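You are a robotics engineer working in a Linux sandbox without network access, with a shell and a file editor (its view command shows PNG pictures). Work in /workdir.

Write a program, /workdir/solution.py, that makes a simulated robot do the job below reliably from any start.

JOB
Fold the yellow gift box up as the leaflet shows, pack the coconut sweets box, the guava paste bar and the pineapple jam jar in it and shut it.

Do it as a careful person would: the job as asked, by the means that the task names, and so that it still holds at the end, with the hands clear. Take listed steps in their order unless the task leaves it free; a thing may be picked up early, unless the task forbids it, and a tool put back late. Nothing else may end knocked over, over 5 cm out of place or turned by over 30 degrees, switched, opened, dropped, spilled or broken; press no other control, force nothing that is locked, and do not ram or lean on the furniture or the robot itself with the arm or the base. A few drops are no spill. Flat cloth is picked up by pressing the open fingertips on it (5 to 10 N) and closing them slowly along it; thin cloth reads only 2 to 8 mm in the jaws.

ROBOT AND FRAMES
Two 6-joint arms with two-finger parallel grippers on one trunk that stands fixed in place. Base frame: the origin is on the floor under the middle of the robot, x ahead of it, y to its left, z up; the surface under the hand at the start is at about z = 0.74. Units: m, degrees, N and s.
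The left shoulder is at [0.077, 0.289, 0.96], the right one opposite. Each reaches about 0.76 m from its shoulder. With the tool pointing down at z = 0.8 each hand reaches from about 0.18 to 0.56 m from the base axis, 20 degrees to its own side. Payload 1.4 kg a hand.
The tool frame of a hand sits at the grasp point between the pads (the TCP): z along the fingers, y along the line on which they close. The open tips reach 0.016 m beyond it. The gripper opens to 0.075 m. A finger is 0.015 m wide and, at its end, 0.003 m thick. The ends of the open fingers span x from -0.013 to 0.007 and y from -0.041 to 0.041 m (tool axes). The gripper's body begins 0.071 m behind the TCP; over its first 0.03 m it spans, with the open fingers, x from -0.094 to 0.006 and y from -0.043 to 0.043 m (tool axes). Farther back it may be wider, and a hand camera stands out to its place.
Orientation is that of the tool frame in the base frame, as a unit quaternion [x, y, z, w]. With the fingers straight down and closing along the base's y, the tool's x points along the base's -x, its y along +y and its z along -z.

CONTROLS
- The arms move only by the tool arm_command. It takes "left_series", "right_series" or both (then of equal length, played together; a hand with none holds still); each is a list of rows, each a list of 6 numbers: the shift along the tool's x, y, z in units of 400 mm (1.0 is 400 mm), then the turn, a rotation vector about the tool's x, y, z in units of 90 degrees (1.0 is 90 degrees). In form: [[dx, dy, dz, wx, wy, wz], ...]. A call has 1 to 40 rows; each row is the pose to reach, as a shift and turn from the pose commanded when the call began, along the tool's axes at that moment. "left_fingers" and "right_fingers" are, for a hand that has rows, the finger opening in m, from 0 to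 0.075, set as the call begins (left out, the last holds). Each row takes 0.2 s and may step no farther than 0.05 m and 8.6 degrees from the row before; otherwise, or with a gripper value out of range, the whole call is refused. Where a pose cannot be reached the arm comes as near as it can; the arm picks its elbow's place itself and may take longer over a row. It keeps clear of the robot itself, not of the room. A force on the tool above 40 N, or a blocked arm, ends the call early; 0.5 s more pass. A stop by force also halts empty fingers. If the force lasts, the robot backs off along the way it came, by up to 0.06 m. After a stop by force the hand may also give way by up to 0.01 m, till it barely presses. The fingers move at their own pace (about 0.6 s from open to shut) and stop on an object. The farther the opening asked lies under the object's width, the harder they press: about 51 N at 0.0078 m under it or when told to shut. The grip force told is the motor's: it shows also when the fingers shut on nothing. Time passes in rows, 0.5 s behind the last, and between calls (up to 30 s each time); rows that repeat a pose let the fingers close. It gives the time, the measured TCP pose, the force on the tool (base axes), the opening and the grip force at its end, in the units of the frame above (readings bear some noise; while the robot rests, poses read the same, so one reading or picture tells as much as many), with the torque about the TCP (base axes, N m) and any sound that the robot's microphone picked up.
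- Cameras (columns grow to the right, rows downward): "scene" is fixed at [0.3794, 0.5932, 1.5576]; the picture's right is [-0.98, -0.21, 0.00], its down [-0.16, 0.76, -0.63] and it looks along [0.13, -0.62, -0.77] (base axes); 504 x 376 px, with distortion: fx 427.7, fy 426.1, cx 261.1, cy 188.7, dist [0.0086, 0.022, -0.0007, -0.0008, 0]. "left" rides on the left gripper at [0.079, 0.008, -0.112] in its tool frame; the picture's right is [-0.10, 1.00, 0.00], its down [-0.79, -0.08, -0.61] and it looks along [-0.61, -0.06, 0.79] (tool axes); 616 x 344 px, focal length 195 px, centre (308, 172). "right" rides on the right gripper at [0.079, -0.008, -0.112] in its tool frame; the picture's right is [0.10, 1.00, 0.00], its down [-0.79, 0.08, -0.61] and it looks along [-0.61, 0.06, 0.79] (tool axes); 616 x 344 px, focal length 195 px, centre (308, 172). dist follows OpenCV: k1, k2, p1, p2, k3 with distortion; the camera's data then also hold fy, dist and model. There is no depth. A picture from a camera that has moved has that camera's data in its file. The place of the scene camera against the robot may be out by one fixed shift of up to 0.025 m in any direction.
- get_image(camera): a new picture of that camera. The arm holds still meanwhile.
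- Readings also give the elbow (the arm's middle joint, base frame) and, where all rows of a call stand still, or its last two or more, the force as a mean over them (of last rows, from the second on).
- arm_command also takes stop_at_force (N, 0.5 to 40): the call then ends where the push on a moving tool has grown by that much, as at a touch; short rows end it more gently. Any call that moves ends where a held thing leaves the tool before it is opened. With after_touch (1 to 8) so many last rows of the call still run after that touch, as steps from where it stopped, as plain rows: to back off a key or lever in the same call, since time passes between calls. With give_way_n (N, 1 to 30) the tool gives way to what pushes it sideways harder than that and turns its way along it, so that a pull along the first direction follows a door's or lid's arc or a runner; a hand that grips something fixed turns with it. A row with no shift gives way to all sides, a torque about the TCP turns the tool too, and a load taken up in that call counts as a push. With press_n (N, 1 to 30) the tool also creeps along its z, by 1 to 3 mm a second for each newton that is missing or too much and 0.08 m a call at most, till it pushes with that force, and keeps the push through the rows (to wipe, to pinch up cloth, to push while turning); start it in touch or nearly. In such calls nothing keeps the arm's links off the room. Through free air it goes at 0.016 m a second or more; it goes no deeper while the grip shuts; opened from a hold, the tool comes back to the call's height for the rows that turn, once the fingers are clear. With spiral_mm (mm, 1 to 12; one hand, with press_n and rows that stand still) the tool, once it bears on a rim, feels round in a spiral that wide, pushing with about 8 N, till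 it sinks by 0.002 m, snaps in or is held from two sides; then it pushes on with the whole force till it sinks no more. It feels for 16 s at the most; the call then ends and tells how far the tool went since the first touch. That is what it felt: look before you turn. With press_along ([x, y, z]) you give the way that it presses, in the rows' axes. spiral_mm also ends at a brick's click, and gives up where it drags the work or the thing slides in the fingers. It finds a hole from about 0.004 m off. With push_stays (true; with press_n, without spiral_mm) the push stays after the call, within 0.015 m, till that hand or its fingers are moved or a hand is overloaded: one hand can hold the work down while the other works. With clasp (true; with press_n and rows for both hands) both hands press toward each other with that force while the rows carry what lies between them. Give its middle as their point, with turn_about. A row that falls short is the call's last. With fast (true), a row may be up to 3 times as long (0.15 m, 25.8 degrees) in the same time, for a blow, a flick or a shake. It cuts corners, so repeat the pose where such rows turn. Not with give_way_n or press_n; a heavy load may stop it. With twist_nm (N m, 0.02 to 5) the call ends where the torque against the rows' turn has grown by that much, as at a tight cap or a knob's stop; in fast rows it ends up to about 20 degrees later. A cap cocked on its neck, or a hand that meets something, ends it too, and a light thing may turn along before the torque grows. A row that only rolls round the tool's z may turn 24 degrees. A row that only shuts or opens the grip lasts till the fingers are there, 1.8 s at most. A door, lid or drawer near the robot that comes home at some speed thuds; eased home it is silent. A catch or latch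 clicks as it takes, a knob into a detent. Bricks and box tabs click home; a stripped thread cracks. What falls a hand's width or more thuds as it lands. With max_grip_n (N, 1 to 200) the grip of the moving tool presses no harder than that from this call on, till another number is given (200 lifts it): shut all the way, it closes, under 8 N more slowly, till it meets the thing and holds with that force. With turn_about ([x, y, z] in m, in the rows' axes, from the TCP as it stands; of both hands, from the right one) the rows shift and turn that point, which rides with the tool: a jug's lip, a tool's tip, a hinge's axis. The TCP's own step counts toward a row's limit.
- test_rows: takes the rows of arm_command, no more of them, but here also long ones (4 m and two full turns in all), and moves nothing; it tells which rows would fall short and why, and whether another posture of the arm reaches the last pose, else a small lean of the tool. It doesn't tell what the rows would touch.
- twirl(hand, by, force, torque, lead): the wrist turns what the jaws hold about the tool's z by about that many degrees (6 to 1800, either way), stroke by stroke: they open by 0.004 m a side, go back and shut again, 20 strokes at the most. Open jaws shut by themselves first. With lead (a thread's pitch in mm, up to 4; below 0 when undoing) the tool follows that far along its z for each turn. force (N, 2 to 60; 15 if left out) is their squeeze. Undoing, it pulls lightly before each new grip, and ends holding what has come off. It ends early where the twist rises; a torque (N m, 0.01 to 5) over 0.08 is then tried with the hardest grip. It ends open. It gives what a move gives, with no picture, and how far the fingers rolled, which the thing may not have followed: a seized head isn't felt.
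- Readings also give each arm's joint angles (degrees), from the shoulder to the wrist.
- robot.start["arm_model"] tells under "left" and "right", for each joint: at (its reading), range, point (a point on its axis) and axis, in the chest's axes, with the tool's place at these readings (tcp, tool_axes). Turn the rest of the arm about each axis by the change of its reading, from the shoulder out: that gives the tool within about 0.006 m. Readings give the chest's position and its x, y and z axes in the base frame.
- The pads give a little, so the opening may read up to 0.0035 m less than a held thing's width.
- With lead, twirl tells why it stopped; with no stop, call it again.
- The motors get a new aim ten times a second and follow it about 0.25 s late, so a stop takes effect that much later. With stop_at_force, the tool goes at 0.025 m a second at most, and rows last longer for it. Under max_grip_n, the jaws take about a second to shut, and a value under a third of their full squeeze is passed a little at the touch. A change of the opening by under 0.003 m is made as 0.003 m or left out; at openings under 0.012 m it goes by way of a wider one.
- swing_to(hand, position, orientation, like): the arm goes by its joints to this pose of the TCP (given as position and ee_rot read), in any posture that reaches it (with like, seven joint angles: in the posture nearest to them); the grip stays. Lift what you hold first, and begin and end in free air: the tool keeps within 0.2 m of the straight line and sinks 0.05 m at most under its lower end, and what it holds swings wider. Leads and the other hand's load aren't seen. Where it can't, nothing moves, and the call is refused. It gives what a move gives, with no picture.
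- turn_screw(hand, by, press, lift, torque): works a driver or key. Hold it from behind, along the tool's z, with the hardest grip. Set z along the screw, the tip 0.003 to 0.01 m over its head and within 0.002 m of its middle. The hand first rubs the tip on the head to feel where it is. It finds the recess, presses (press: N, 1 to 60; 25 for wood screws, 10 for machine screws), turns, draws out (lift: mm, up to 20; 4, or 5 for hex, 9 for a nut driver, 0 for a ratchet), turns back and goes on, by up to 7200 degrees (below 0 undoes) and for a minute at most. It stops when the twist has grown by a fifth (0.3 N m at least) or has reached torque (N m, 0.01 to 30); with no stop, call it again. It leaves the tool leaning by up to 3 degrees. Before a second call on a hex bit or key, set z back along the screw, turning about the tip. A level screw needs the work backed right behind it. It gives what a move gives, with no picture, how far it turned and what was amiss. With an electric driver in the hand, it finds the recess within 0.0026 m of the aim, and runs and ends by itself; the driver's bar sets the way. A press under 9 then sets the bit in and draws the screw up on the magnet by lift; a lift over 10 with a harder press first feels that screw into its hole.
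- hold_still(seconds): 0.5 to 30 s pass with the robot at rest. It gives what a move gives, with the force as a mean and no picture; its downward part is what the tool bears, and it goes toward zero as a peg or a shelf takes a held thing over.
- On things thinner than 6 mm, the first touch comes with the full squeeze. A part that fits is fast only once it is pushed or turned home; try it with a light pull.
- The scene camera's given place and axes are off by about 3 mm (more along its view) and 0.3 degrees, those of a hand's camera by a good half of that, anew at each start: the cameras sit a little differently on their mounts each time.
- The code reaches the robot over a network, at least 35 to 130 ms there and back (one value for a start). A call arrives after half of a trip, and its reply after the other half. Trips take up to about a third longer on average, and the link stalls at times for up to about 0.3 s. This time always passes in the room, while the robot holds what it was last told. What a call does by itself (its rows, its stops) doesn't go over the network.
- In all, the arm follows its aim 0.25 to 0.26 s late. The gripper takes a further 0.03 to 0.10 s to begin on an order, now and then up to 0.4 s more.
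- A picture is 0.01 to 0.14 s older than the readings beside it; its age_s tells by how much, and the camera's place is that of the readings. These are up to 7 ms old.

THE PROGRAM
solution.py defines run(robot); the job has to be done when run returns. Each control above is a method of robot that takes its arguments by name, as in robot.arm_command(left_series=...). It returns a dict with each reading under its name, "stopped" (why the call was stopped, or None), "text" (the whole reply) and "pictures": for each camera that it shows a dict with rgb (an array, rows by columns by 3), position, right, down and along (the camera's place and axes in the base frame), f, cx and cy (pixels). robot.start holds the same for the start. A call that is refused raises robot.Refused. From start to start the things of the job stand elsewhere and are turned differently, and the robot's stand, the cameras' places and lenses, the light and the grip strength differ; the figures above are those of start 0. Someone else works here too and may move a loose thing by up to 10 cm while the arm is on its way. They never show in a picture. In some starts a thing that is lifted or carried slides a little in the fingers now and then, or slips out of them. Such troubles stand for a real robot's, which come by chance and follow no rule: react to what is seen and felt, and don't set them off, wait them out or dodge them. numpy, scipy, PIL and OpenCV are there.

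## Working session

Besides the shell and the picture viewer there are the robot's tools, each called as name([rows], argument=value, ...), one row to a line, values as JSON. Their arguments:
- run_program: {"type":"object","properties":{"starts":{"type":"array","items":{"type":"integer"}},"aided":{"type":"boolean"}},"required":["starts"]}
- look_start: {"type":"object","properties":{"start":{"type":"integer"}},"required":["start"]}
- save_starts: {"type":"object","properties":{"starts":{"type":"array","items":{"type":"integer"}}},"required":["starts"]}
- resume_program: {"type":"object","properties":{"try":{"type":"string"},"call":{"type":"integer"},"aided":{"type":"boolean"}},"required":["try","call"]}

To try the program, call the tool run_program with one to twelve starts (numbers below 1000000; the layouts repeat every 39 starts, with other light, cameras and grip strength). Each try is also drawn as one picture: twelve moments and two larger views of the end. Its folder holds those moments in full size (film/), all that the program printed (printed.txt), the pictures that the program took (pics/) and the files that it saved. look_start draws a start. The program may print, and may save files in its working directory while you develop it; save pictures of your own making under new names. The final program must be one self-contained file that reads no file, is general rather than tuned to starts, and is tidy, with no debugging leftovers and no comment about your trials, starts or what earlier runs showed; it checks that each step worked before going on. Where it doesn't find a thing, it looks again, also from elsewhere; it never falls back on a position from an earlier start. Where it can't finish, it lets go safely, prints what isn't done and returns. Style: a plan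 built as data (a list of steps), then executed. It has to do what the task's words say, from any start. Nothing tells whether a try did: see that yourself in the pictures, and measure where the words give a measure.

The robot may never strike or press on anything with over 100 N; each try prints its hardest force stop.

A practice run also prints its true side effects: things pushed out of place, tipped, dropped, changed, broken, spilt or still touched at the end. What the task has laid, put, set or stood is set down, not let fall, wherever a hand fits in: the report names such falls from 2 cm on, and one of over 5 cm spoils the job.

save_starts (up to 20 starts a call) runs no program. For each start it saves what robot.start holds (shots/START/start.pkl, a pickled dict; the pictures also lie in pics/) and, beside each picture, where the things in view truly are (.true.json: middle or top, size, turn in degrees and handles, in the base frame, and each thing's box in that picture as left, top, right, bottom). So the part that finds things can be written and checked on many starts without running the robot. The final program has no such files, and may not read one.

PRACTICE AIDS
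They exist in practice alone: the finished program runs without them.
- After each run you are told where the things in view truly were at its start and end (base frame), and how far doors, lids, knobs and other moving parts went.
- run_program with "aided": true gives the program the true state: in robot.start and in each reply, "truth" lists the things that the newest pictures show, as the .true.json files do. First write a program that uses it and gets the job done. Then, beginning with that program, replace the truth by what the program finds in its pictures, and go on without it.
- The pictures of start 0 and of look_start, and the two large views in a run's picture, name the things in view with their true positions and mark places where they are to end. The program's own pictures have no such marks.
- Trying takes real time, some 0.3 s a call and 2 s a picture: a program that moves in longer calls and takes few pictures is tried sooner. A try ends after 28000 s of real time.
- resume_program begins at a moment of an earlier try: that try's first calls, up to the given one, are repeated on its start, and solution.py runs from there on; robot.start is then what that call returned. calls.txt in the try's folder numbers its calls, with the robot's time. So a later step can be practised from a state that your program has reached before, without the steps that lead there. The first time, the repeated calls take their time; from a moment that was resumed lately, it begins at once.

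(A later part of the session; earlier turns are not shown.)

```bash
cd /workdir && cat new/d_arm.py new/e_job.py
```

```text
# ------------------------------------------------------------------ the arms

JOINTS = [0, 1, 3, 4, 5, 6]
FRICTION = np.radians([0.31, 1.2, 0.85, 0.70, 0.74, 0.68])
STIFFNESS = np.array([80.0, 80.0, 80.0, 11.0, 10.0, 10.0])
PLAY = np.radians([0.18, 0.0, 0.0, 0.0, 0.06, 0.08])
ERROR_SPREAD = np.r_[np.radians([0.7, 1, 1, 2, 2, 2, 0.7, 0.5]), [0.002] * 3, [0.003] * 3, [0.004] * 3]
TIP = np.array([0.0, 0.0, 0.016])
NO_PUSH = (0, 0, 0)
CUBE = np.array([(x, y, z) for x in (-1, 1) for y in (-1, 1) for z in (-1, 1)])
FINGER = np.array([(x, y, z) for z, back, thick in ((17, -7, 4), (-52, -80, 24)) for x in (back, 8) for y in (-2, thick)])


class Arm:
    """One arm's kinematics, with the errors of its joints, its camera's mount and its shoulder's place."""

    def __init__(self, start, hand):
        model = start["arm_model"][hand]
        chest = pose(start["chest position"], np.array(start["chest axes"]).T)
        self.hand = hand
        self.q0 = np.radians(model["at"])[JOINTS]
        self.limits = np.radians(model["range"])[JOINTS]
        self.points = apply(chest, np.array(model["point"])[JOINTS])
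        self.axes = unit(np.array(model["axis"])[JOINTS] @ chest[:3, :3].T)
        self.home = chest @ pose(model["tcp"], Rotation.from_matrix(np.array(model["tool_axes"]).T).as_matrix())
        self.errors, self.heading, self.push = np.zeros(len(ERROR_SPREAD)), np.zeros(6), np.zeros(3)
        self.read(start)
        self.command, self.goal = self.chain(self.q)[0], self.pose()
        self.mount = inv(self.command) @ camera_pose(start["pictures"][hand])

    def chain(self, q):
        """The tool's pose, and each joint's place and axis."""
        R, t = np.eye(3), np.zeros(3)
        points, axes = np.empty((6, 3)), np.empty((6, 3))
        for i in range(6):
            points[i], axes[i] = R @ self.points[i] + t, R @ self.axes[i]
            R = R @ spin(self.axes[i] * (q[i] - self.q0[i]))
            t = points[i] - R @ self.points[i]
        return pose(t, R) @ self.home, points, axes

    def solve(self, goal, q):
        """Joint angles for a pose, and how many degrees they keep from their limits (negative: out of reach)."""
        q = np.array(q, float)
        for _ in range(40):
            T, points, axes = self.chain(q)
            miss = np.r_[goal[:3, 3] - T[:3, 3], rotvec(goal[:3, :3] @ T[:3, :3].T)]
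            if np.abs(miss).max() < 3e-5:
                q = (q - self.limits.mean(1) + np.pi) % (2 * np.pi) - np.pi + self.limits.mean(1)
                return q, self.leeway(q)
            J = np.vstack([np.cross(axes, T[:3, 3] - points).T, axes.T])
            dq = np.linalg.solve(J.T @ J + 1e-5 * np.eye(6), J.T @ miss)
            q += dq * min(1.0, 0.3 / np.abs(dq).max())
        return q, -180

    def leeway(self, q):
        return np.degrees(min(*(q - self.limits[:, 0]), *(self.limits[:, 1] - q), q[2] - np.radians(12)))

    def read(self, reply):
        T = pose(reply[self.hand + "_position"], Rotation.from_quat(reply[self.hand + "_ee_rot"]).as_matrix())
        self.q = self.solve(T, np.radians(reply[self.hand + "_joint angles"])[JOINTS])[0]
        self.width = 1000 * reply[self.hand + "_gripper_width"]

    def bias(self, q, heading):
        """How far the links stand from the motors' readings: offsets, play and the wrist's sag."""
        T, points, axes = self.chain(q)
        load = np.sum(np.cross(apply(T, (-0.04, 0, -0.1)) - points[3:5], (0, 0, -9.0)) * axes[3:5], axis=1)
        return self.errors[:6] - PLAY * heading + np.r_[0, 0, 0, (self.errors[6:8] + (0.008, 0)) * load, 0]

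    def links(self):
        return self.q + self.bias(self.q, self.heading)

    def pose(self, links=None):
        """The tool's true pose."""
        return pose(self.errors[14:]) @ self.chain(self.links() if links is None else links)[0]

    def lag(self):
        """How far (mm) the tool has stayed behind its goal."""
        return gap(self.pose(), self.goal)[0]

    def reach(self, goal, links):
        """The links' angles for a true pose, and their leeway. An arm that would be overstretched stops a little short."""
        for short in range(0, 31, 3):
            found, leeway = self.solve(pose(short / 1000 * unit(self.points[1] - goal[:3, 3]) - self.errors[14:]) @ goal, links)
            if leeway > -90 and found[2] > np.radians(35):
                break
        return found, min(leeway, 15 - short) if short else leeway

    def camera(self, q, heading):
        return self.pose(q + self.bias(q, heading)) @ self.mount @ twist(self.errors[8:14])

    def hulls(self):
        """Sets of points whose convex hulls cover the arm."""
        T = self.pose()
        joints = [*self.chain(self.links())[1][1:], apply(T, (-0.044, 0, -0.11))]
        links = [np.r_[a + 0.04 * CUBE, b + 0.04 * CUBE] for a, b in zip(joints, joints[1:])]
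        hand = [(FINGER + (0, self.width / 2, 0)) * (1, s, 1) for s in (1, -1)] + [CUBE * (53, 44, 16) - (46, 0, 70)]
        return links + [apply(T, part / 1000) for part in hand]

    def commands(self, goals, pushes):
        """Commanded poses that make the tool follow true poses, and push, despite the joints' friction and give."""
        q, heading, links, commands = self.q.copy(), self.heading.copy(), self.links(), []
        for goal, push in zip(goals, pushes):
            links, leeway = self.reach(goal, links)
            wanted = links - self.bias(links - self.errors[:6], heading)
            moving = np.abs(wanted - q) > np.radians(0.1)
            heading, q = np.where(moving, np.sign(wanted - q), heading), np.where(moving, wanted, q)
            _, points, axes = self.chain(q)
            target = q + FRICTION * heading + np.sum(np.cross(apply(goal, TIP) - points, push) * axes, axis=1) / STIFFNESS
            if leeway < -90 or self.leeway(target) < -4:
                raise Trouble(f"the {self.hand} arm can't reach {np.round(goal[:3, 3], 3)}")
            commands.append(self.chain(np.clip(target, self.limits[:, 0] + 0.01, self.limits[:, 1] - 0.01))[0])
        return commands, heading

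    def route(self, goal):
        """Poses that lead from where the tool is to a goal, with all joints turning evenly."""
        self.goal, links = self.pose(), self.links()
        end = max((self.reach(goal, q) for q in (links, self.q0)), key=lambda found: found[1])[0]
        return [self.pose(links + s * (end - links)) for s in np.linspace(0, 1, 7)[1:-1]] + [goal]


def in_step(paths, step, turn):
    """Cut the hands' paths, which have equally many poses, into steps of limited length (mm) and turn."""
    cut = {hand: [] for hand in paths}
    for i in range(1, min(map(len, paths.values()))):
        count = int(np.max([np.divide(gap(*path[i - 1:i + 1]), (step, turn)) for path in paths.values()])) + 1
        for hand, path in paths.items():
            cut[hand] += [between(path[i - 1], path[i], (k + 1) / count) for k in range(count)]
    return cut


class Rig:
    """Both arms, the cameras and the link to the robot."""

    def __init__(self, robot):
        self.robot, self.reply, self.clicks = robot, robot.start, 0
        self.arm = {hand: Arm(robot.start, hand) for hand in HANDS}
        self.scene = camera_pose(robot.start["pictures"]["scene"])

    def call(self, control, **arguments):
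        try:
            self.reply = getattr(self.robot, control)(**arguments)
        except self.robot.Refused as refusal:
            raise Trouble(f"the robot refused: {refusal}") from None
        self.clicks += self.reply["text"].count("click")
        for arm in self.arm.values():
            arm.read(self.reply)

    def wait(self, seconds):
        self.call("hold_still", seconds=seconds)

    def view(self, camera, doubt=(1.5, 0.25)):
        picture = self.robot.get_image(camera=camera)["pictures"][camera]
        arm = self.arm.get(camera)
        T = arm.camera(arm.q, arm.heading) if arm else self.scene
        hulls = [hull for other in self.arm.values() for hull in other.hulls()[5 * (other is arm):]]
        return View(picture, T, doubt, hulls)

    def move(self, paths, openings=None, pushes=None, step=25, turn=5, hold=1, load=0, **options):
        """Take the hands through true poses together, setting their openings (mm) and pushes (N) on the way.

        Load is the least opening at which a carried thing counts as still held."""
        count = max(map(len, paths.values()))
        goals = in_step({h: [self.arm[h].goal] + p + p[-1:] * (count - len(p)) for h, p in paths.items()}, step, turn)
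        pushes = {hand: np.array((pushes or {}).get(hand, self.arm[hand].push), float) for hand in paths}
        options.update({hand + "_fingers": float(np.clip(mm, 0, 75)) / 1000 for hand, mm in (openings or {}).items()})
        for _ in range(4):
            if self.follow(goals, pushes, hold, options):
                return
            stopped = self.reply["stopped"] or "out of reach"
            self.resync(paths)
            if "left the tool" not in stopped or any(self.arm[hand].width < load - 1 for hand in paths):
                break
            misses = [[gap(self.arm[hand].goal, T) for T in path] for hand, path in goals.items()]
            goals = {hand: path[np.argmin(np.sum(misses, (0, 2))):] for hand, path in goals.items()}
        raise Trouble(f"the move was stopped: {stopped}")

    def follow(self, goals, pushes, hold, options):
        plans = {h: self.arm[h].commands(p, np.linspace(self.arm[h].push, pushes[h], len(p) + 1)[1:]) for h, p in goals.items()}
        rows = in_step({hand: [self.arm[hand].command] + plan[0] + plan[0][-1:] * hold for hand, plan in plans.items()}, 48, 8.3)
        for hand in goals:
            arm = self.arm[hand]
            arm.goal, arm.heading, arm.push = goals[hand][-1], plans[hand][1], pushes[hand]
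        while all(rows.values()):
            steps = {hand: [inv(self.arm[hand].command) @ T for T in part[:40]] for hand, part in rows.items()}
            count = min(next((i for i, D in enumerate(part) if norm(rotvec(D)) > 2.7), len(part)) for part in steps.values())
            series = {hand + "_series": [np.r_[D[:3, 3] / 0.4, rotvec(D) / (np.pi / 2)].tolist() for D in part[:count]]
                      for hand, part in steps.items()}
            self.call("arm_command", **series, **options)
            if self.reply["stopped"] or "out of reach" in self.reply["text"]:
                return False
            for hand, part in rows.items():
                self.arm[hand].command, rows[hand] = part[count - 1], part[count:]
        return True

    def resync(self, moved):
        """Rows count from the commanded poses, which a stop leaves uncertain: set them to where the hands are."""
        for hand, arm in self.arm.items():
            arm.command, arm.push, now = arm.chain(arm.q)[0], np.zeros(3), self.reply
            if hand in moved:
                try:
                    self.call("swing_to", hand=hand, position=now[hand + "_position"], orientation=now[hand + "_ee_rot"],
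                              like=now[hand + "_joint angles"])
                except Trouble:
                    pass
                arm.goal = arm.pose()


# ------------------------------------------------------------------ moving, looking and holding

CAMERAS = ("left", "right", "scene")
PARK = {"left": poke((300, 345, 935), 10, -20, 160), "right": poke((330, -230, 930), 15, 20, 200)}

# A pinch on a panel: where the jaws sit on it; their opening; the way in, from far to near, as (farther out, tilt, off, up);
# the least angle at which the panel is taken; the angle at which it is then held; and how hard the hand bears down.
Grip = namedtuple("Grip", "hand panel r along slant camera off opening way_in least angle press", defaults=(0, None, 0))
OVER_WALL = ((38, 0, 0, 28), (36, 0, 3, 0))
CLEAR_OF_LID = ((44, 0, 26, 44), *OVER_WALL)
OVER_TUCK = ((78, 25, -30, 0), (70, 18, 6, 0), (33, 8, 4, 0))
FRONT = {h: Grip(h, "front", 25, -58 * s, -30 * s, -s, 0, 38, CLEAR_OF_LID, 70, 88, 3) for h, s in SIGN.items()}
TURNING = Grip("left", "front", 24, 25, 0, 1, 0, 38, OVER_WALL, 64)
SIDE = Grip("left", "left outer", 33, 12, 45, 1, -3.5, 30, CLEAR_OF_LID, press=7)
LID = {h: Grip(h, "lid", 100, 48 * s, 20 * s, s, 0, 66, OVER_TUCK, press=8) for h, s in SIGN.items()}


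class Job:
    """What is known of the box, and the means that all steps share."""

    def __init__(self, robot):
        self.rig = Rig(robot)
        self.box, self.edge = place(450, 100, 0), None
        self.angle = dict.fromkeys(PANELS, 0.0)
        self.loose = set()
        self.grip, self.slack, self.rest = None, np.eye(4), 0.0

    def crease(self, name):
        return self.box @ crease_frame(name, self.angle)

    def move(self, hand, path, opening=None, push=None, **options):
        path = path if isinstance(path, list) else [path]
        self.rig.move({hand: path}, None if opening is None else {hand: opening}, None if push is None else {hand: push}, **options)

    def check_free(self, hand, what, most):
        if self.rig.arm[hand].lag() > most:
            raise Trouble(f"{what} is caught on its way")

    def stay(self, hand, **options):
        self.move(hand, self.rig.arm[hand].goal, **options)

    def travel(self, hand, goal, opening=None):
        self.move(hand, self.rig.arm[hand].route(goal), opening, NO_PUSH, step=40, turn=8, hold=3)

    def park(self, hand):
        if gap(self.rig.arm[hand].goal, PARK[hand])[0] > 1:
            self.travel(hand, PARK[hand])

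    def look(self, *changed):
        """Find the box and its loose creases in new pictures. Changed creases may stand at any angle."""
        self.loose.update(changed)
        views = [self.rig.view(camera) for camera in CAMERAS]
        loose = {name: 12 if name in changed else 5 for name in sorted(self.loose - {self.grip and self.grip.panel})}
        fits = []
        for far in (0, 130):
            box, angle = search_box(views, self.box, self.angle, far, 45) if far else self.box, dict(self.angle)
            if changed:
                box = fit_box(views, box, angle, loose)[0]
            for name in changed:
                angle = scan_crease(views, box, angle, name)
            fits.append(fit_box(views, box, angle, loose))
            box, angle, agree, in_sight = max(fits, key=lambda fit: fit[2])
            if agree > max(60, 0.8 * in_sight):
                break
        if agree < max(60, 0.42 * in_sight):
            raise Trouble("the box can't be made out")
        self.box, self.angle = box, angle
        if self.grip:
            self.slack = inv(self.gripping(self.grip)) @ self.rig.arm[self.grip.hand].goal

    def approach(self, hand, hover, opening):
        """Go to a pose that depends on the box and look from there, until the box is where it was expected."""
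        for _ in range(3):
            goal = hover()
            self.travel(hand, goal, opening)
            self.look()
            if gap(goal, hover())[0] < 20:
                return
        raise Trouble("the box doesn't stay in its place")

    def gripping(self, grip, box=None, angle=None, out=0, tilt=0, off=0, up=0):
        angle = self.angle[grip.panel] if angle is None else angle
        crease = (self.box if box is None else box) @ crease_frame(grip.panel, self.angle)
        return shift(z=up) @ crease @ jaws(angle, grip.r + out, grip.along, grip.slant, grip.camera, grip.off + off, angle + tilt)

    def holding(self, box=None, angle=None):
        """Pose of the holding hand, for the box at a place and the held panel at an angle."""
        return self.gripping(self.grip, box, angle) @ self.slack

    def shut_on_card(self, hand, force=40):
        self.stay(hand, opening=0, hold=4, max_grip_n=force)
        if self.rig.arm[hand].width > 10:
            self.rig.wait(1.5)
        self.check_card(hand)

    def check_card(self, hand):
        if not 1 < self.rig.arm[hand].width < 14:
            raise Trouble(f"the {hand} hand has no card between its fingers")

    def pinch(self, grip):
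        def taken():
            return self.angle[grip.panel] + np.clip(grip.least - self.angle[grip.panel], 0, 0.65 * grip.opening - 10)

        self.approach(grip.hand, lambda: self.gripping(grip, None, taken(), *grip.way_in[0]), grip.opening)
        self.rest, self.angle[grip.panel] = self.angle[grip.panel], taken()
        self.move(grip.hand, [self.gripping(grip, None, None, *offsets) for offsets in grip.way_in[1:]])
        self.move(grip.hand, self.gripping(grip), step=12)
        self.grip, self.slack = grip, np.eye(4)
        self.shut_on_card(grip.hand)

    def bend(self, angle, press=1):
        """Turn the held panel about its crease."""
        angles = np.linspace(self.angle[self.grip.panel], angle, 5)[1:]
        self.move(self.grip.hand, [self.holding(angle=a) for a in angles], push=(0, 0, -press))
        self.angle[self.grip.panel] = angle

    def carry(self, goal):
        """Slide the held box to a place."""
        for _ in range(3):
            if np.all(np.less(gap(self.box, goal), (12, 5))):
                return
            self.park(OTHER[self.grip.hand])
            self.move(self.grip.hand, [self.holding(between(self.box, goal, s)) for s in (0.25, 0.5, 0.75, 1)], push=NO_PUSH)
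            self.check_card(self.grip.hand)
            self.box = goal
            self.look()
        raise Trouble("the box doesn't follow the hand")

    def release(self):
        """Let the held panel spring back, open the hand and take it off."""
        grip = self.grip
        if grip:
            sprung = grip.panel in self.loose
            self.bend(min(self.angle[grip.panel], self.rest + 12 if sprung else 180), 0)
            self.stay(grip.hand, opening=grip.opening, hold=2)
            self.grip = None
            self.move(grip.hand, [self.gripping(grip, None, None, *offsets) for offsets in grip.way_in[::-1]], step=15)
            if sprung:
                self.angle[grip.panel] = self.rest

    def clear(self):
        """Park both hands, the holding one last."""
        if self.grip:
            self.park(OTHER[self.grip.hand])
            self.release()
        for hand in HANDS:
            self.park(hand)

    def hold(self, grip, goal):
        """Hold the box by a grip at a place."""
        if self.grip is not grip:
            self.clear()
            self.pinch(grip)
        if grip.angle and grip.panel in self.loose:
            self.bend(grip.angle)
        self.carry(goal)
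        self.stay(grip.hand, push=(0, 0, -grip.press))

    def withdraw(self):
        """Let go of whatever is held, back both hands off the work and park them."""
        for hand in sorted(HANDS, key=lambda h: bool(self.grip and self.grip.hand == h)):
            arm = self.rig.arm[hand]
            with suppress(Trouble):
                if self.grip and self.grip.hand == hand:
                    self.release()
                elif gap(arm.goal, PARK[hand])[0] > 1:
                    arm.goal = arm.pose()
                    self.stay(hand, opening=max(arm.width + 12, 25) if arm.width > 1 else 0, push=NO_PUSH, hold=3)
                    self.move(hand, shift(z=35) @ arm.goal @ shift(z=-45), step=15)
            with suppress(Trouble):
                self.park(hand)
        self.grip = None


# ------------------------------------------------------------------ measuring the arms

SURVEY = {"left": ((330, 230, 920, 30, -40, 70), (350, 150, 880, 60, 40, 120), (550, 60, 870, 25, 30, -110),
                   (430, 140, 920, 60, -20, -100), (460, 110, 910, 50, -100, 180), (330, 260, 890, 65, -80, -80)),
          "right": ((380, -20, 890, 65, -30, -170), (360, -70, 900, 60, -40, -50), (480, 100, 920, 25, 50, -30),
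                    (400, 70, 870, 70, 30, 160), (410, -130, 890, 60, 80, -70), (440, 80, 930, 50, 110, 150))}
Sight = namedtuple("Sight", "arm q heading view")


def locate_camera(view, blank):
    """The pose of a picture's camera against the flat blank, or None."""
    expected = view.given
    for start in (expected, blank @ inv(search_box([view], blank, {}, 90, 15)) @ expected):
        view.given = start
        _, _, agree, in_sight = fit_box([view], blank, {}, reaches=(30, 24, 16, 16, 10, 6, 4, 3, 3), doubt=(0.01, 0.01))
        if agree > max(60, 0.85 * in_sight):
            return inv(blank) @ view.T
    return None


def fit_arms(job, sights, seen, blank):
    """Set the arms' errors and the blank's place from the cameras' poses against it. Gives the misfit."""
    def misses(x):
        job.rig.arm["left"].errors, job.rig.arm["right"].errors = x[3:].reshape(2, -1) * ERROR_SPREAD
        job.box = place(*(planar(blank) + x[:3] * (12, 12, 0.5)))
        offsets = [arm.mount @ inv(arm.camera(q, heading)) @ job.box @ camera @ inv(arm.mount)
                   for (arm, q, heading, _), camera in zip(sights, seen) if camera is not None]
        return np.r_[np.ravel([np.r_[D[:3, 3] / 0.001, rotvec(D) / 0.003] for D in offsets]), x]

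    return np.std(misses(least_squares(misses, np.zeros(3 + 2 * len(ERROR_SPREAD)), x_scale="jac", ftol=1e-4).x))


def find_blank(views, near):
    """The blank's place in the clearest view that shows it, and that view."""
    for view in sorted(views, key=lambda view: -np.sum(view.card)):
        blank, _, agree, in_sight = fit_box([view], search_box([view], near, {}, 180, 60), {})
        if agree > max(60, 0.85 * in_sight):
            return blank, view
    raise Trouble("the blank is nowhere to be seen")


def find_table_edge(views):
    """How far ahead (mm) the table begins: the straight step in colour on which most views agree."""
    xs, steps = np.arange(260, 350), []
    points = np.stack(np.meshgrid(xs / 1000, np.arange(-0.4, 0.5, 0.004), [TABLE]), -1)[:, :, 0]
    for view in views:
        shades, seen = view.shades_at(points)
        shades = shades[np.all(seen & sample(view.bare, view.project(points)[0], 0), 1), :, :3]
        if len(shades) >= 10:
            steps.append(norm(np.median(shades[:, 4:] - shades[:, :-4], 0), axis=1))
    if not steps:
        raise Trouble("the table's edge is hidden")
    return xs[np.argmax(np.sum(np.sqrt(steps), 0)) + 2]


def measure_arms(job):
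    """Look at the flat blank from many sides, to learn the errors of the joints and the cameras' places."""
    rig, sights, overviews = job.rig, [], []
    for arm in rig.arm.values():
        arm.errors = np.zeros(len(ERROR_SPREAD))
    rig.move({hand: rig.arm[hand].route(PARK[hand]) for hand in HANDS}, step=40, turn=8, hold=3)
    for hand, arm in rig.arm.items():
        for station in SURVEY[hand]:
            job.travel(hand, poke(station[:3], *station[3:]), 75)
            sights.append(Sight(arm, arm.q, arm.heading, rig.view(hand, (20, 4))))
            overviews.append(rig.view("scene", (15, 0.3)))
        job.park(hand)
    blank, overview = find_blank(overviews, job.box)
    job.box, seen = blank, [None] * len(sights)
    for _ in range(3):
        for i, (arm, q, heading, view) in enumerate(sights):
            view.given = arm.camera(q, heading)
            seen[i] = locate_camera(view, job.box) if seen[i] is None else seen[i]
        misfit = fit_arms(job, sights, seen, blank)
    for arm in rig.arm.values():
        arm.goal = arm.pose()
    scene = locate_camera(overview, job.box)
    if misfit > 2.5 or sum(camera is None for camera in seen) > 2 or scene is None:
        raise Trouble("the views of the blank disagree")
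    rig.scene = job.box @ scene
    for arm, q, heading, view in sights:
        view.T = arm.camera(q, heading)
    job.edge = find_table_edge([overview] + [sight.view for sight in sights])
```

```bash
cd /workdir && cat new/f_fold.py
```

```text
# ------------------------------------------------------------------ folding the tray

def edge_grip(job):
    """The grip that suits the blank's turn for lifting its front wall at the table's edge."""
    yaw = planar(job.box)[2]
    if yaw > 1:
        return Grip("left", "front", 22, 45, np.interp(yaw, (0, 39), (-22, -3)), -1, 0, 56, OVER_WALL, 63)
    return Grip("right", "front", 22, 45, np.interp(yaw, (-25, 0), (20, 30)), 1, 0, 56, OVER_WALL, 63)


def drag_to_edge(job):
    """Draw the blank under two fingertips until its front wall stands out over the table's edge."""
    def at(height):
        spot = 1000 * apply(job.box, (0.045, 0, 0))
        heading = np.degrees(np.arctan2(spot[1] - 300, spot[0] - 60))
        return poke(spot + (0, 0, height), 24, heading, heading + 180)

    def miss():
        x, y, yaw = planar(job.box)
        turned = max(yaw, -18)
        return np.array([job.edge - 19 + np.dot(cs((yaw + turned) / 2), (97.5, -45)) - x, np.clip(y, 105, 150) - y, turned - yaw])

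    gain = 1.2
    for _ in range(7):
        if np.all(np.abs(miss()) < (7, 25, 14)):
            return
        job.approach("left", lambda: at(60), 74)
        before, stroke = planar(job.box), miss() * min(gain, 130 / norm(miss()))
        path = [place(*(before + stroke * s)) @ inv(job.box) @ at(3) for s in (0.5, 1)]
        job.move("left", at(18), hold=2)
        job.move("left", at(3), step=6)
        job.stay("left", push=np.r_[unit(stroke[:2]), -6])
        job.move("left", path, push=np.r_[2.5 * unit(stroke[:2]), -6], step=15)
        job.move("left", [path[-1], shift(z=57) @ path[-1]], push=NO_PUSH, hold=3)
        job.box = place(*(before + 0.7 * stroke))
        job.look()
        gain = np.clip(norm(stroke[:2]) / (norm((planar(job.box) - before)[:2]) + 1), 1, 1.45)
    raise Trouble("the blank doesn't follow the fingers")


def start_front(job):
    """Squeeze the front wall from its free edge against the base, and roll the hand so that the wall rises."""
    drag_to_edge(job)
    grip = edge_grip(job)
    hand, arm = grip.hand, job.rig.arm[grip.hand]

    def at(r, height, roll, opening):
        tilt = 66 + min(job.angle["front"], 10) + roll
        return job.crease("front") @ jaws(0, r, grip.along, grip.slant, grip.camera, -height, tilt, -grip.camera * opening / 2)

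    job.park(OTHER[hand])
    job.approach(hand, lambda: at(-7, 65, 8, 75), 75)
    job.move(hand, at(-7, 18, 0, 75), hold=3)
    job.move(hand, at(-7, 2, 0, 75), step=6)
    job.stay(hand, push=(0, 0, -13), hold=2)
    job.stay(hand, opening=0, hold=8, max_grip_n=8)
    job.loose.add("front")
    for r, roll in ((-7, 15), (-6, 30), (-4, 48), (-3, 66)):
        if 25 < arm.width < 66:
            job.move(hand, at(r, 2, roll, arm.width), turn=3, hold=0)
    job.rig.wait(4)
    job.stay(hand, opening=75, hold=3)
    job.move(hand, at(-3, 30, 50, 75), push=NO_PUSH, hold=0)
    job.move(hand, job.gripping(grip, None, grip.least, *grip.way_in[0]), hold=3)
    job.look("front")


def raise_front(job):
    """Pinch the front wall and bend it well past upright."""
    job.pinch(edge_grip(job))
    job.bend(100, 2)
    job.rig.wait(8)
    job.rest = 52
    job.bend(72)
    job.look()
    job.carry(place(420, 170, -15))
    job.release()
    job.look("front")


def raise_back(job):
    """Pin the base with one hand, and push the back wall over with the other, so far that it springs back to upright."""
    def finger(at, lean=55):
        return job.crease("back") @ poke(at, lean, 180, -90)

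    def pin(height):
        return job.box @ poke((-20, 0, height), 40, 0, -90)

    def push_over(angle, lean, force, slope):
        job.move("right", finger(polar(63, angle, 0, 3), lean), push=job.crease("back")[:3, :3] @ way(slope) * force, step=8, hold=0)

    job.approach("right", lambda: finger((230, 0, 70)), 0)
    start = job.angle["back"]
    if start < 8:
        job.move("left", shift(z=42) @ job.holding(angle=job.rest - 22))
        job.move("right", finger((220, 0, 14)), hold=2)
        job.move("right", finger((190, 0, 6)), step=12)
        job.move("left", job.holding(angle=job.rest - 4), step=10)
        job.angle["front"] = job.rest - 4
    job.release()
    job.move("left", pin(85), opening=0)
    job.move("left", pin(25), hold=2)
    job.move("left", pin(3), step=8)
    job.stay("left", push=(0, 0, -12))
    if start < 52:
        lifting = {15: finger(polar(200, 15) + (-16, 0, -19)), 30: finger(polar(200, 30) + (-16, 0, -19)),
                   45: finger(polar(175, 45)), **{a: finger(polar(171, a), 62) for a in (60, 75, 90, 105, 118)}}
        job.move("right", [finger((225, 0, 20))] * (start >= 8) + [T for a, T in lifting.items() if a > start - 8], step=20)
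        job.rig.wait(5)
        job.move("right", [finger(polar(173, a), 62) for a in (100, 85, 70, 50)], step=20, hold=0)
        job.angle["back"] = 58
    job.move("right", finger(polar(150, 35), 66), step=20, hold=3)
    job.look("back")
    job.move("right", finger(polar(63, 54, 0, 10), 66), step=20)
    for angle, force, slope in ((75, 2, 165), (95, 2.4, 185), (115, 2.8, 205), (132, 3.2, 222), (140, 4.5, 244)):
        push_over(angle, np.clip(180 - angle, 50, 66), force, slope)
    job.move("left", [pin(3), pin(3) @ shift(z=-65), job.box @ poke((-120, 0, 72), 33, 0, -90), job.box @ poke((-175, 0, 75), 18, 0, -90)],
             push=NO_PUSH, step=15)
    for angle, force, slope in ((146, 8, 250), (151, 13.5, 252)):
        push_over(angle, 48, force, slope)
    job.rig.wait(20)
    push_over(140, 50, 3, 244)
    job.move("right", [finger(polar(63, a, 0, 8), 60) for a in (125, 105, 75)], push=NO_PUSH)
    job.move("right", [finger((75, 0, 80), 60), finger((130, 0, 130), 45)])
    job.angle.update({"back": 88, "left back ear": -12, "right back ear": -12})
    job.loose.add("lid")
    job.look("back")


def sweep_flap(job, name):
    """Sweep an ear or a wing round with the fingertips, and tell whether they came all the way."""
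    side, kind = name.split(" ", 1)
    s = SIGN[side]
    u, radii, force, first, last = {"front ear": (-78.5, (36, 36, 36), 0, (44, 95, 100), (42, 105, 100)),
                                    "back ear": (78.5, (36, 36, 36), 0, (53, 78, 135), (52, 55, 105)),
                                    "wing": (169.5, (30, 26, 35), 3.4, (60, 85, 100), (62, 55, 70))}[kind]

    def at(angle, r=None, off=4, up=0):
        r = r or np.interp(angle, (45, 95, 150), radii)
        point = 1000 * apply(crease_frame(name, job.angle), polar(r, angle, -s * u, off) / 1000) + (0, 0, up)
        lean, heading, camera = (np.interp(angle, (30, 130), pair) for pair in zip(first, last))
        return job.box @ poke(point, lean, -s * heading, s * camera)

    start = min(job.angle[name], 0)
    job.approach(side, lambda: at(start, 88, 15, 30 if force else 70), 0)
    job.move(side, at(start, 75, 28, 10), hold=0)
    job.move(side, [at(start, radii[0] + 4, 28), at(start, radii[0] + 2, 10)], step=12)
    for angles in np.array_split(np.linspace(start + 10, 158, 12), 3):
        push = job.crease(name)[:3, :3] @ way(angles[-1] + 90) * force * (0.45 + angles[-1] / 280)
        job.move(side, [at(a) for a in angles], step=12, push=push, hold=0)
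    job.rig.wait(5)
    lag = job.rig.arm[side].lag()
    job.move(side, [at(a) for a in (138, 118, 98, 78)] + [at(78, off=25), at(78, off=55, up=30 if force else 50)], step=15, push=NO_PUSH)
    if kind == "wing":
        job.move(side, [at(70, 75, 55, 30), job.box @ poke((-60, s * 90, 130), 25, 0, 180)], hold=3)
    job.angle[name] = 88
    job.look(name)
    return lag < 14


def fold_flap(job, name):
    """Bend an ear or a wing so far that it springs back to square."""
    if not any(sweep_flap(job, name) for _ in range(3)):
        raise Trouble(f"the {name} doesn't follow the fingers")
    job.loose.discard(name)


def at_side(job, side, point, lean, opening=0):
    """Hand pose at a side wall: the inner fingertip at a point (outward of the crease, and up), leaning outward."""
    s = SIGN[side]
    R = rot("x", -s * lean) @ rot("y", -24)
    return job.box @ aim((-15, s * (98.2 + point[0]), point[1]), R @ (0, 0, -1), R @ (-1, 0, 0), -s * opening / 2)


def on_inner_wall(outer, rolled, r, off=1.5):
    """Point on the inner half of a side wall, as the outer half rises and the inner one rolls over."""
    turns = np.array([cs(outer), cs(outer + rolled / 2), cs(outer + rolled), cs(outer + rolled - 90)])
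    return (0, CARD / 2) + np.array([51.1, 6.9, r, off]) @ turns


def raise_side(job, side):
    """Tilt the box so that the fingertips get under a side wall, and push that wall upright."""
    s, holder = SIGN[side], OTHER[side]
    far_edge = job.box @ shift(y=-200 * s)
    tilted = shift(z=6) @ far_edge @ pose(R=rot("x", 7 * s)) @ inv(far_edge) @ job.box
    job.approach(side, lambda: at_side(job, side, (135, 70), 45), 0)
    job.move(holder, job.holding(tilted, job.rest - 10 if "front" in job.loose else None), push=NO_PUSH)
    job.move(side, at_side(job, side, (125, 12), 45), hold=2)
    job.move(side, at_side(job, side, (92, 6), 45), step=12)
    job.move(holder, job.holding(), step=10, push=(0, 0, -3))
    points = [108 * np.array(cs(a)) - (15, 18) for a in (20, 35)] + [on_inner_wall(a, 12, 26, 3.5) for a in (45, 60, 75, 90)]
    job.move(side, [at_side(job, side, point, 45) for point in points], step=15)
    job.move(side, [at_side(job, side, on_inner_wall(a, 5, 26, off), 45) for a, off in ((70, 4), (50, 6), (40, 25))], step=20)
    job.angle[side + " outer"] = 45
    job.look(side + " outer")


def square_back(job, side):
    """Nudge the back wall by the lid's wing, until its ear lies low and the wing still lets the side wall pass."""
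    s = SIGN[side]

    def at(u, v=108):
        return job.box @ poke((u, s * v, 110), 50, -s * np.interp(u, (64, 105), (80, 65)), s * 130)

    def room():
        return 1000 * apply(panel_poses(job.angle)["lid"], (0.157, 0, CARD / 1000))[0] - 51

    def nudge(start, end):
        job.move(side, [at(30, 205), at(start, 175), at(start)], opening=0)
        job.move(side, at(end), step=12)
        job.move(side, [at(start), at(start, 190), at(20, 215)], step=15, hold=3)
        job.angle["back"] = max(job.angle["back"], 86)
        job.look()

    for u in (64, 57, 50, 43):
        if room() > 9:
            nudge(room() + 84, u)
    if room() < 2:
        nudge(22, 57)


def toward_box(job, side, across, down):
    return job.box[:3, :3] @ (0, -SIGN[side] * across, -down)


def shut_like_book(job, side, across, *stages):
    """Close the hand with one fingertip on the inner half of a side wall and the other low on its outer half."""
    job.angle.update(side_wall(side, 90, LOCKED))
    for rolled, r, low, down in stages:
        tip = on_inner_wall(90, rolled, r)
        span = np.array([2.5, low]) - tip
        lean = min(45, np.degrees(np.arctan2(-span[1], span[0])))
        job.move(side, at_side(job, side, tip, lean, norm(span)), norm(span), toward_box(job, side, across, down), step=8, max_grip_n=25)


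def roll_straight(job, side):
    """Push a straight side wall upright and roll its inner half over the ears, spreading the fingers meanwhile."""
    outer = min(job.angle[side + " outer"], 48)
    job.approach(side, lambda: at_side(job, side, on_inner_wall(outer, 0, 45, 30), 45), 0)
    job.move(side, [at_side(job, side, on_inner_wall(a, 8, 25, off), 45) for a, off in ((outer, 10), (max(outer, 60), 3.5))], step=15)
    for outer, rolled, opening, force in ((75, 10, 12, 1.5), (90, 15, 24, 2), (90, 40, 36, 2.5), (90, 65, 46, 3)):
        job.move(side, at_side(job, side, on_inner_wall(outer, rolled, 24, 2), 45, opening), opening,
                 toward_box(job, side, *force * np.array(cs(outer + rolled - 90))), step=12, hold=0)
        job.check_free(side, "the side wall", 17)
    shut_like_book(job, side, 0, (90, 24, 22, 4), (110, 25, 20, 5), (125, 27, 18, 5), (140, 29, 16, 6), (155, 32, 14, 6))


def roll_curled(job, side):
    """Straddle a side wall that is curled already, push it upright with the outer fingertip and roll it over the ears."""
    def at(outer, opening=75, r=38, off=2):
        return at_side(job, side, np.array([r, off, opening]) @ [cs(outer), cs(outer - 90), cs(135)], 45, opening)

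    job.approach(side, lambda: at(45, r=125, off=13), 0)
    job.move(side, at(45, off=13), 75, step=12)
    for outer, opening in ((55, 75), (68, 75), (82, 70), (90, 56), (90, 44)):
        job.move(side, at(outer, opening), opening, toward_box(job, side, 3, 0), step=8, hold=0)
    shut_like_book(job, side, 2, (105, 26, 33, 1), (125, 27, 30, 3), (140, 29, 24, 5), (155, 32, 16, 6))


def sink_tabs(job, side):
    """Squeeze the rolled wall flat, then slide the fingers down it in a light grip, so that the tabs find their slots."""
    def at(height):
        return at_side(job, side, (-3.5, height), 0)

    def slide(*forces):
        for force in forces:
            if not job.rig.clicks:
                job.move(side, at(4), push=(0, 0, -13), hold=2, max_grip_n=force)
        job.move(side, at(7), push=NO_PUSH, hold=2)

    for _ in range(3):
        with suppress(Trouble):
            job.move(side, at(5), push=(0, 0, -6), step=3, turn=3)
        job.stay(side, opening=0, hold=2, max_grip_n=15)
        job.move(side, at(11), push=NO_PUSH, hold=4, max_grip_n=60)
        slide(12, 7)
        if not job.rig.clicks:
            job.move(side, at(14), 18, hold=2)
            job.stay(side, opening=0, hold=5, max_grip_n=10)
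            if job.rig.arm[side].width < 11.5:
                slide(10)
        if job.rig.clicks:
            break
    job.stay(side, opening=28, hold=2)
    job.move(side, [at(40), at_side(job, side, (-3.5, 72), 22)], step=15)


def stays_rolled(job, side):
    job.travel(side, at_side(job, side, (-10, 102), 45), 0)
    job.look(side + " outer")
    return job.angle[side + " outer"] > 72


def lock_side(job, side):
    """Roll a side wall over and, if need be, press on its top until the tabs click into their slots."""
    curled = job.angle[side + " inner"] > 0
    if not (curled and stays_rolled(job, side)):
        job.rig.clicks = 0
        square_back(job, side)
        (roll_curled if curled else roll_straight)(job, side)
        sink_tabs(job, side)
    for force in (7, 11, None):
        if not stays_rolled(job, side):
            raise Trouble("the wall sprang back")
        if job.rig.clicks:
            break
        if force is None:
            raise Trouble("the tabs did not click")
        job.move(side, at_side(job, side, (-15, 58), 45))
        job.move(side, at_side(job, side, (-15, 45), 45), push=toward_box(job, side, -1.5, force), step=4, hold=4)
    job.angle.update({**side_wall(side, 90, LOCKED), side + " front ear": 90, side + " back ear": 90}, front=89, back=89)
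    job.loose -= {"front", "back", side + " outer"}
```

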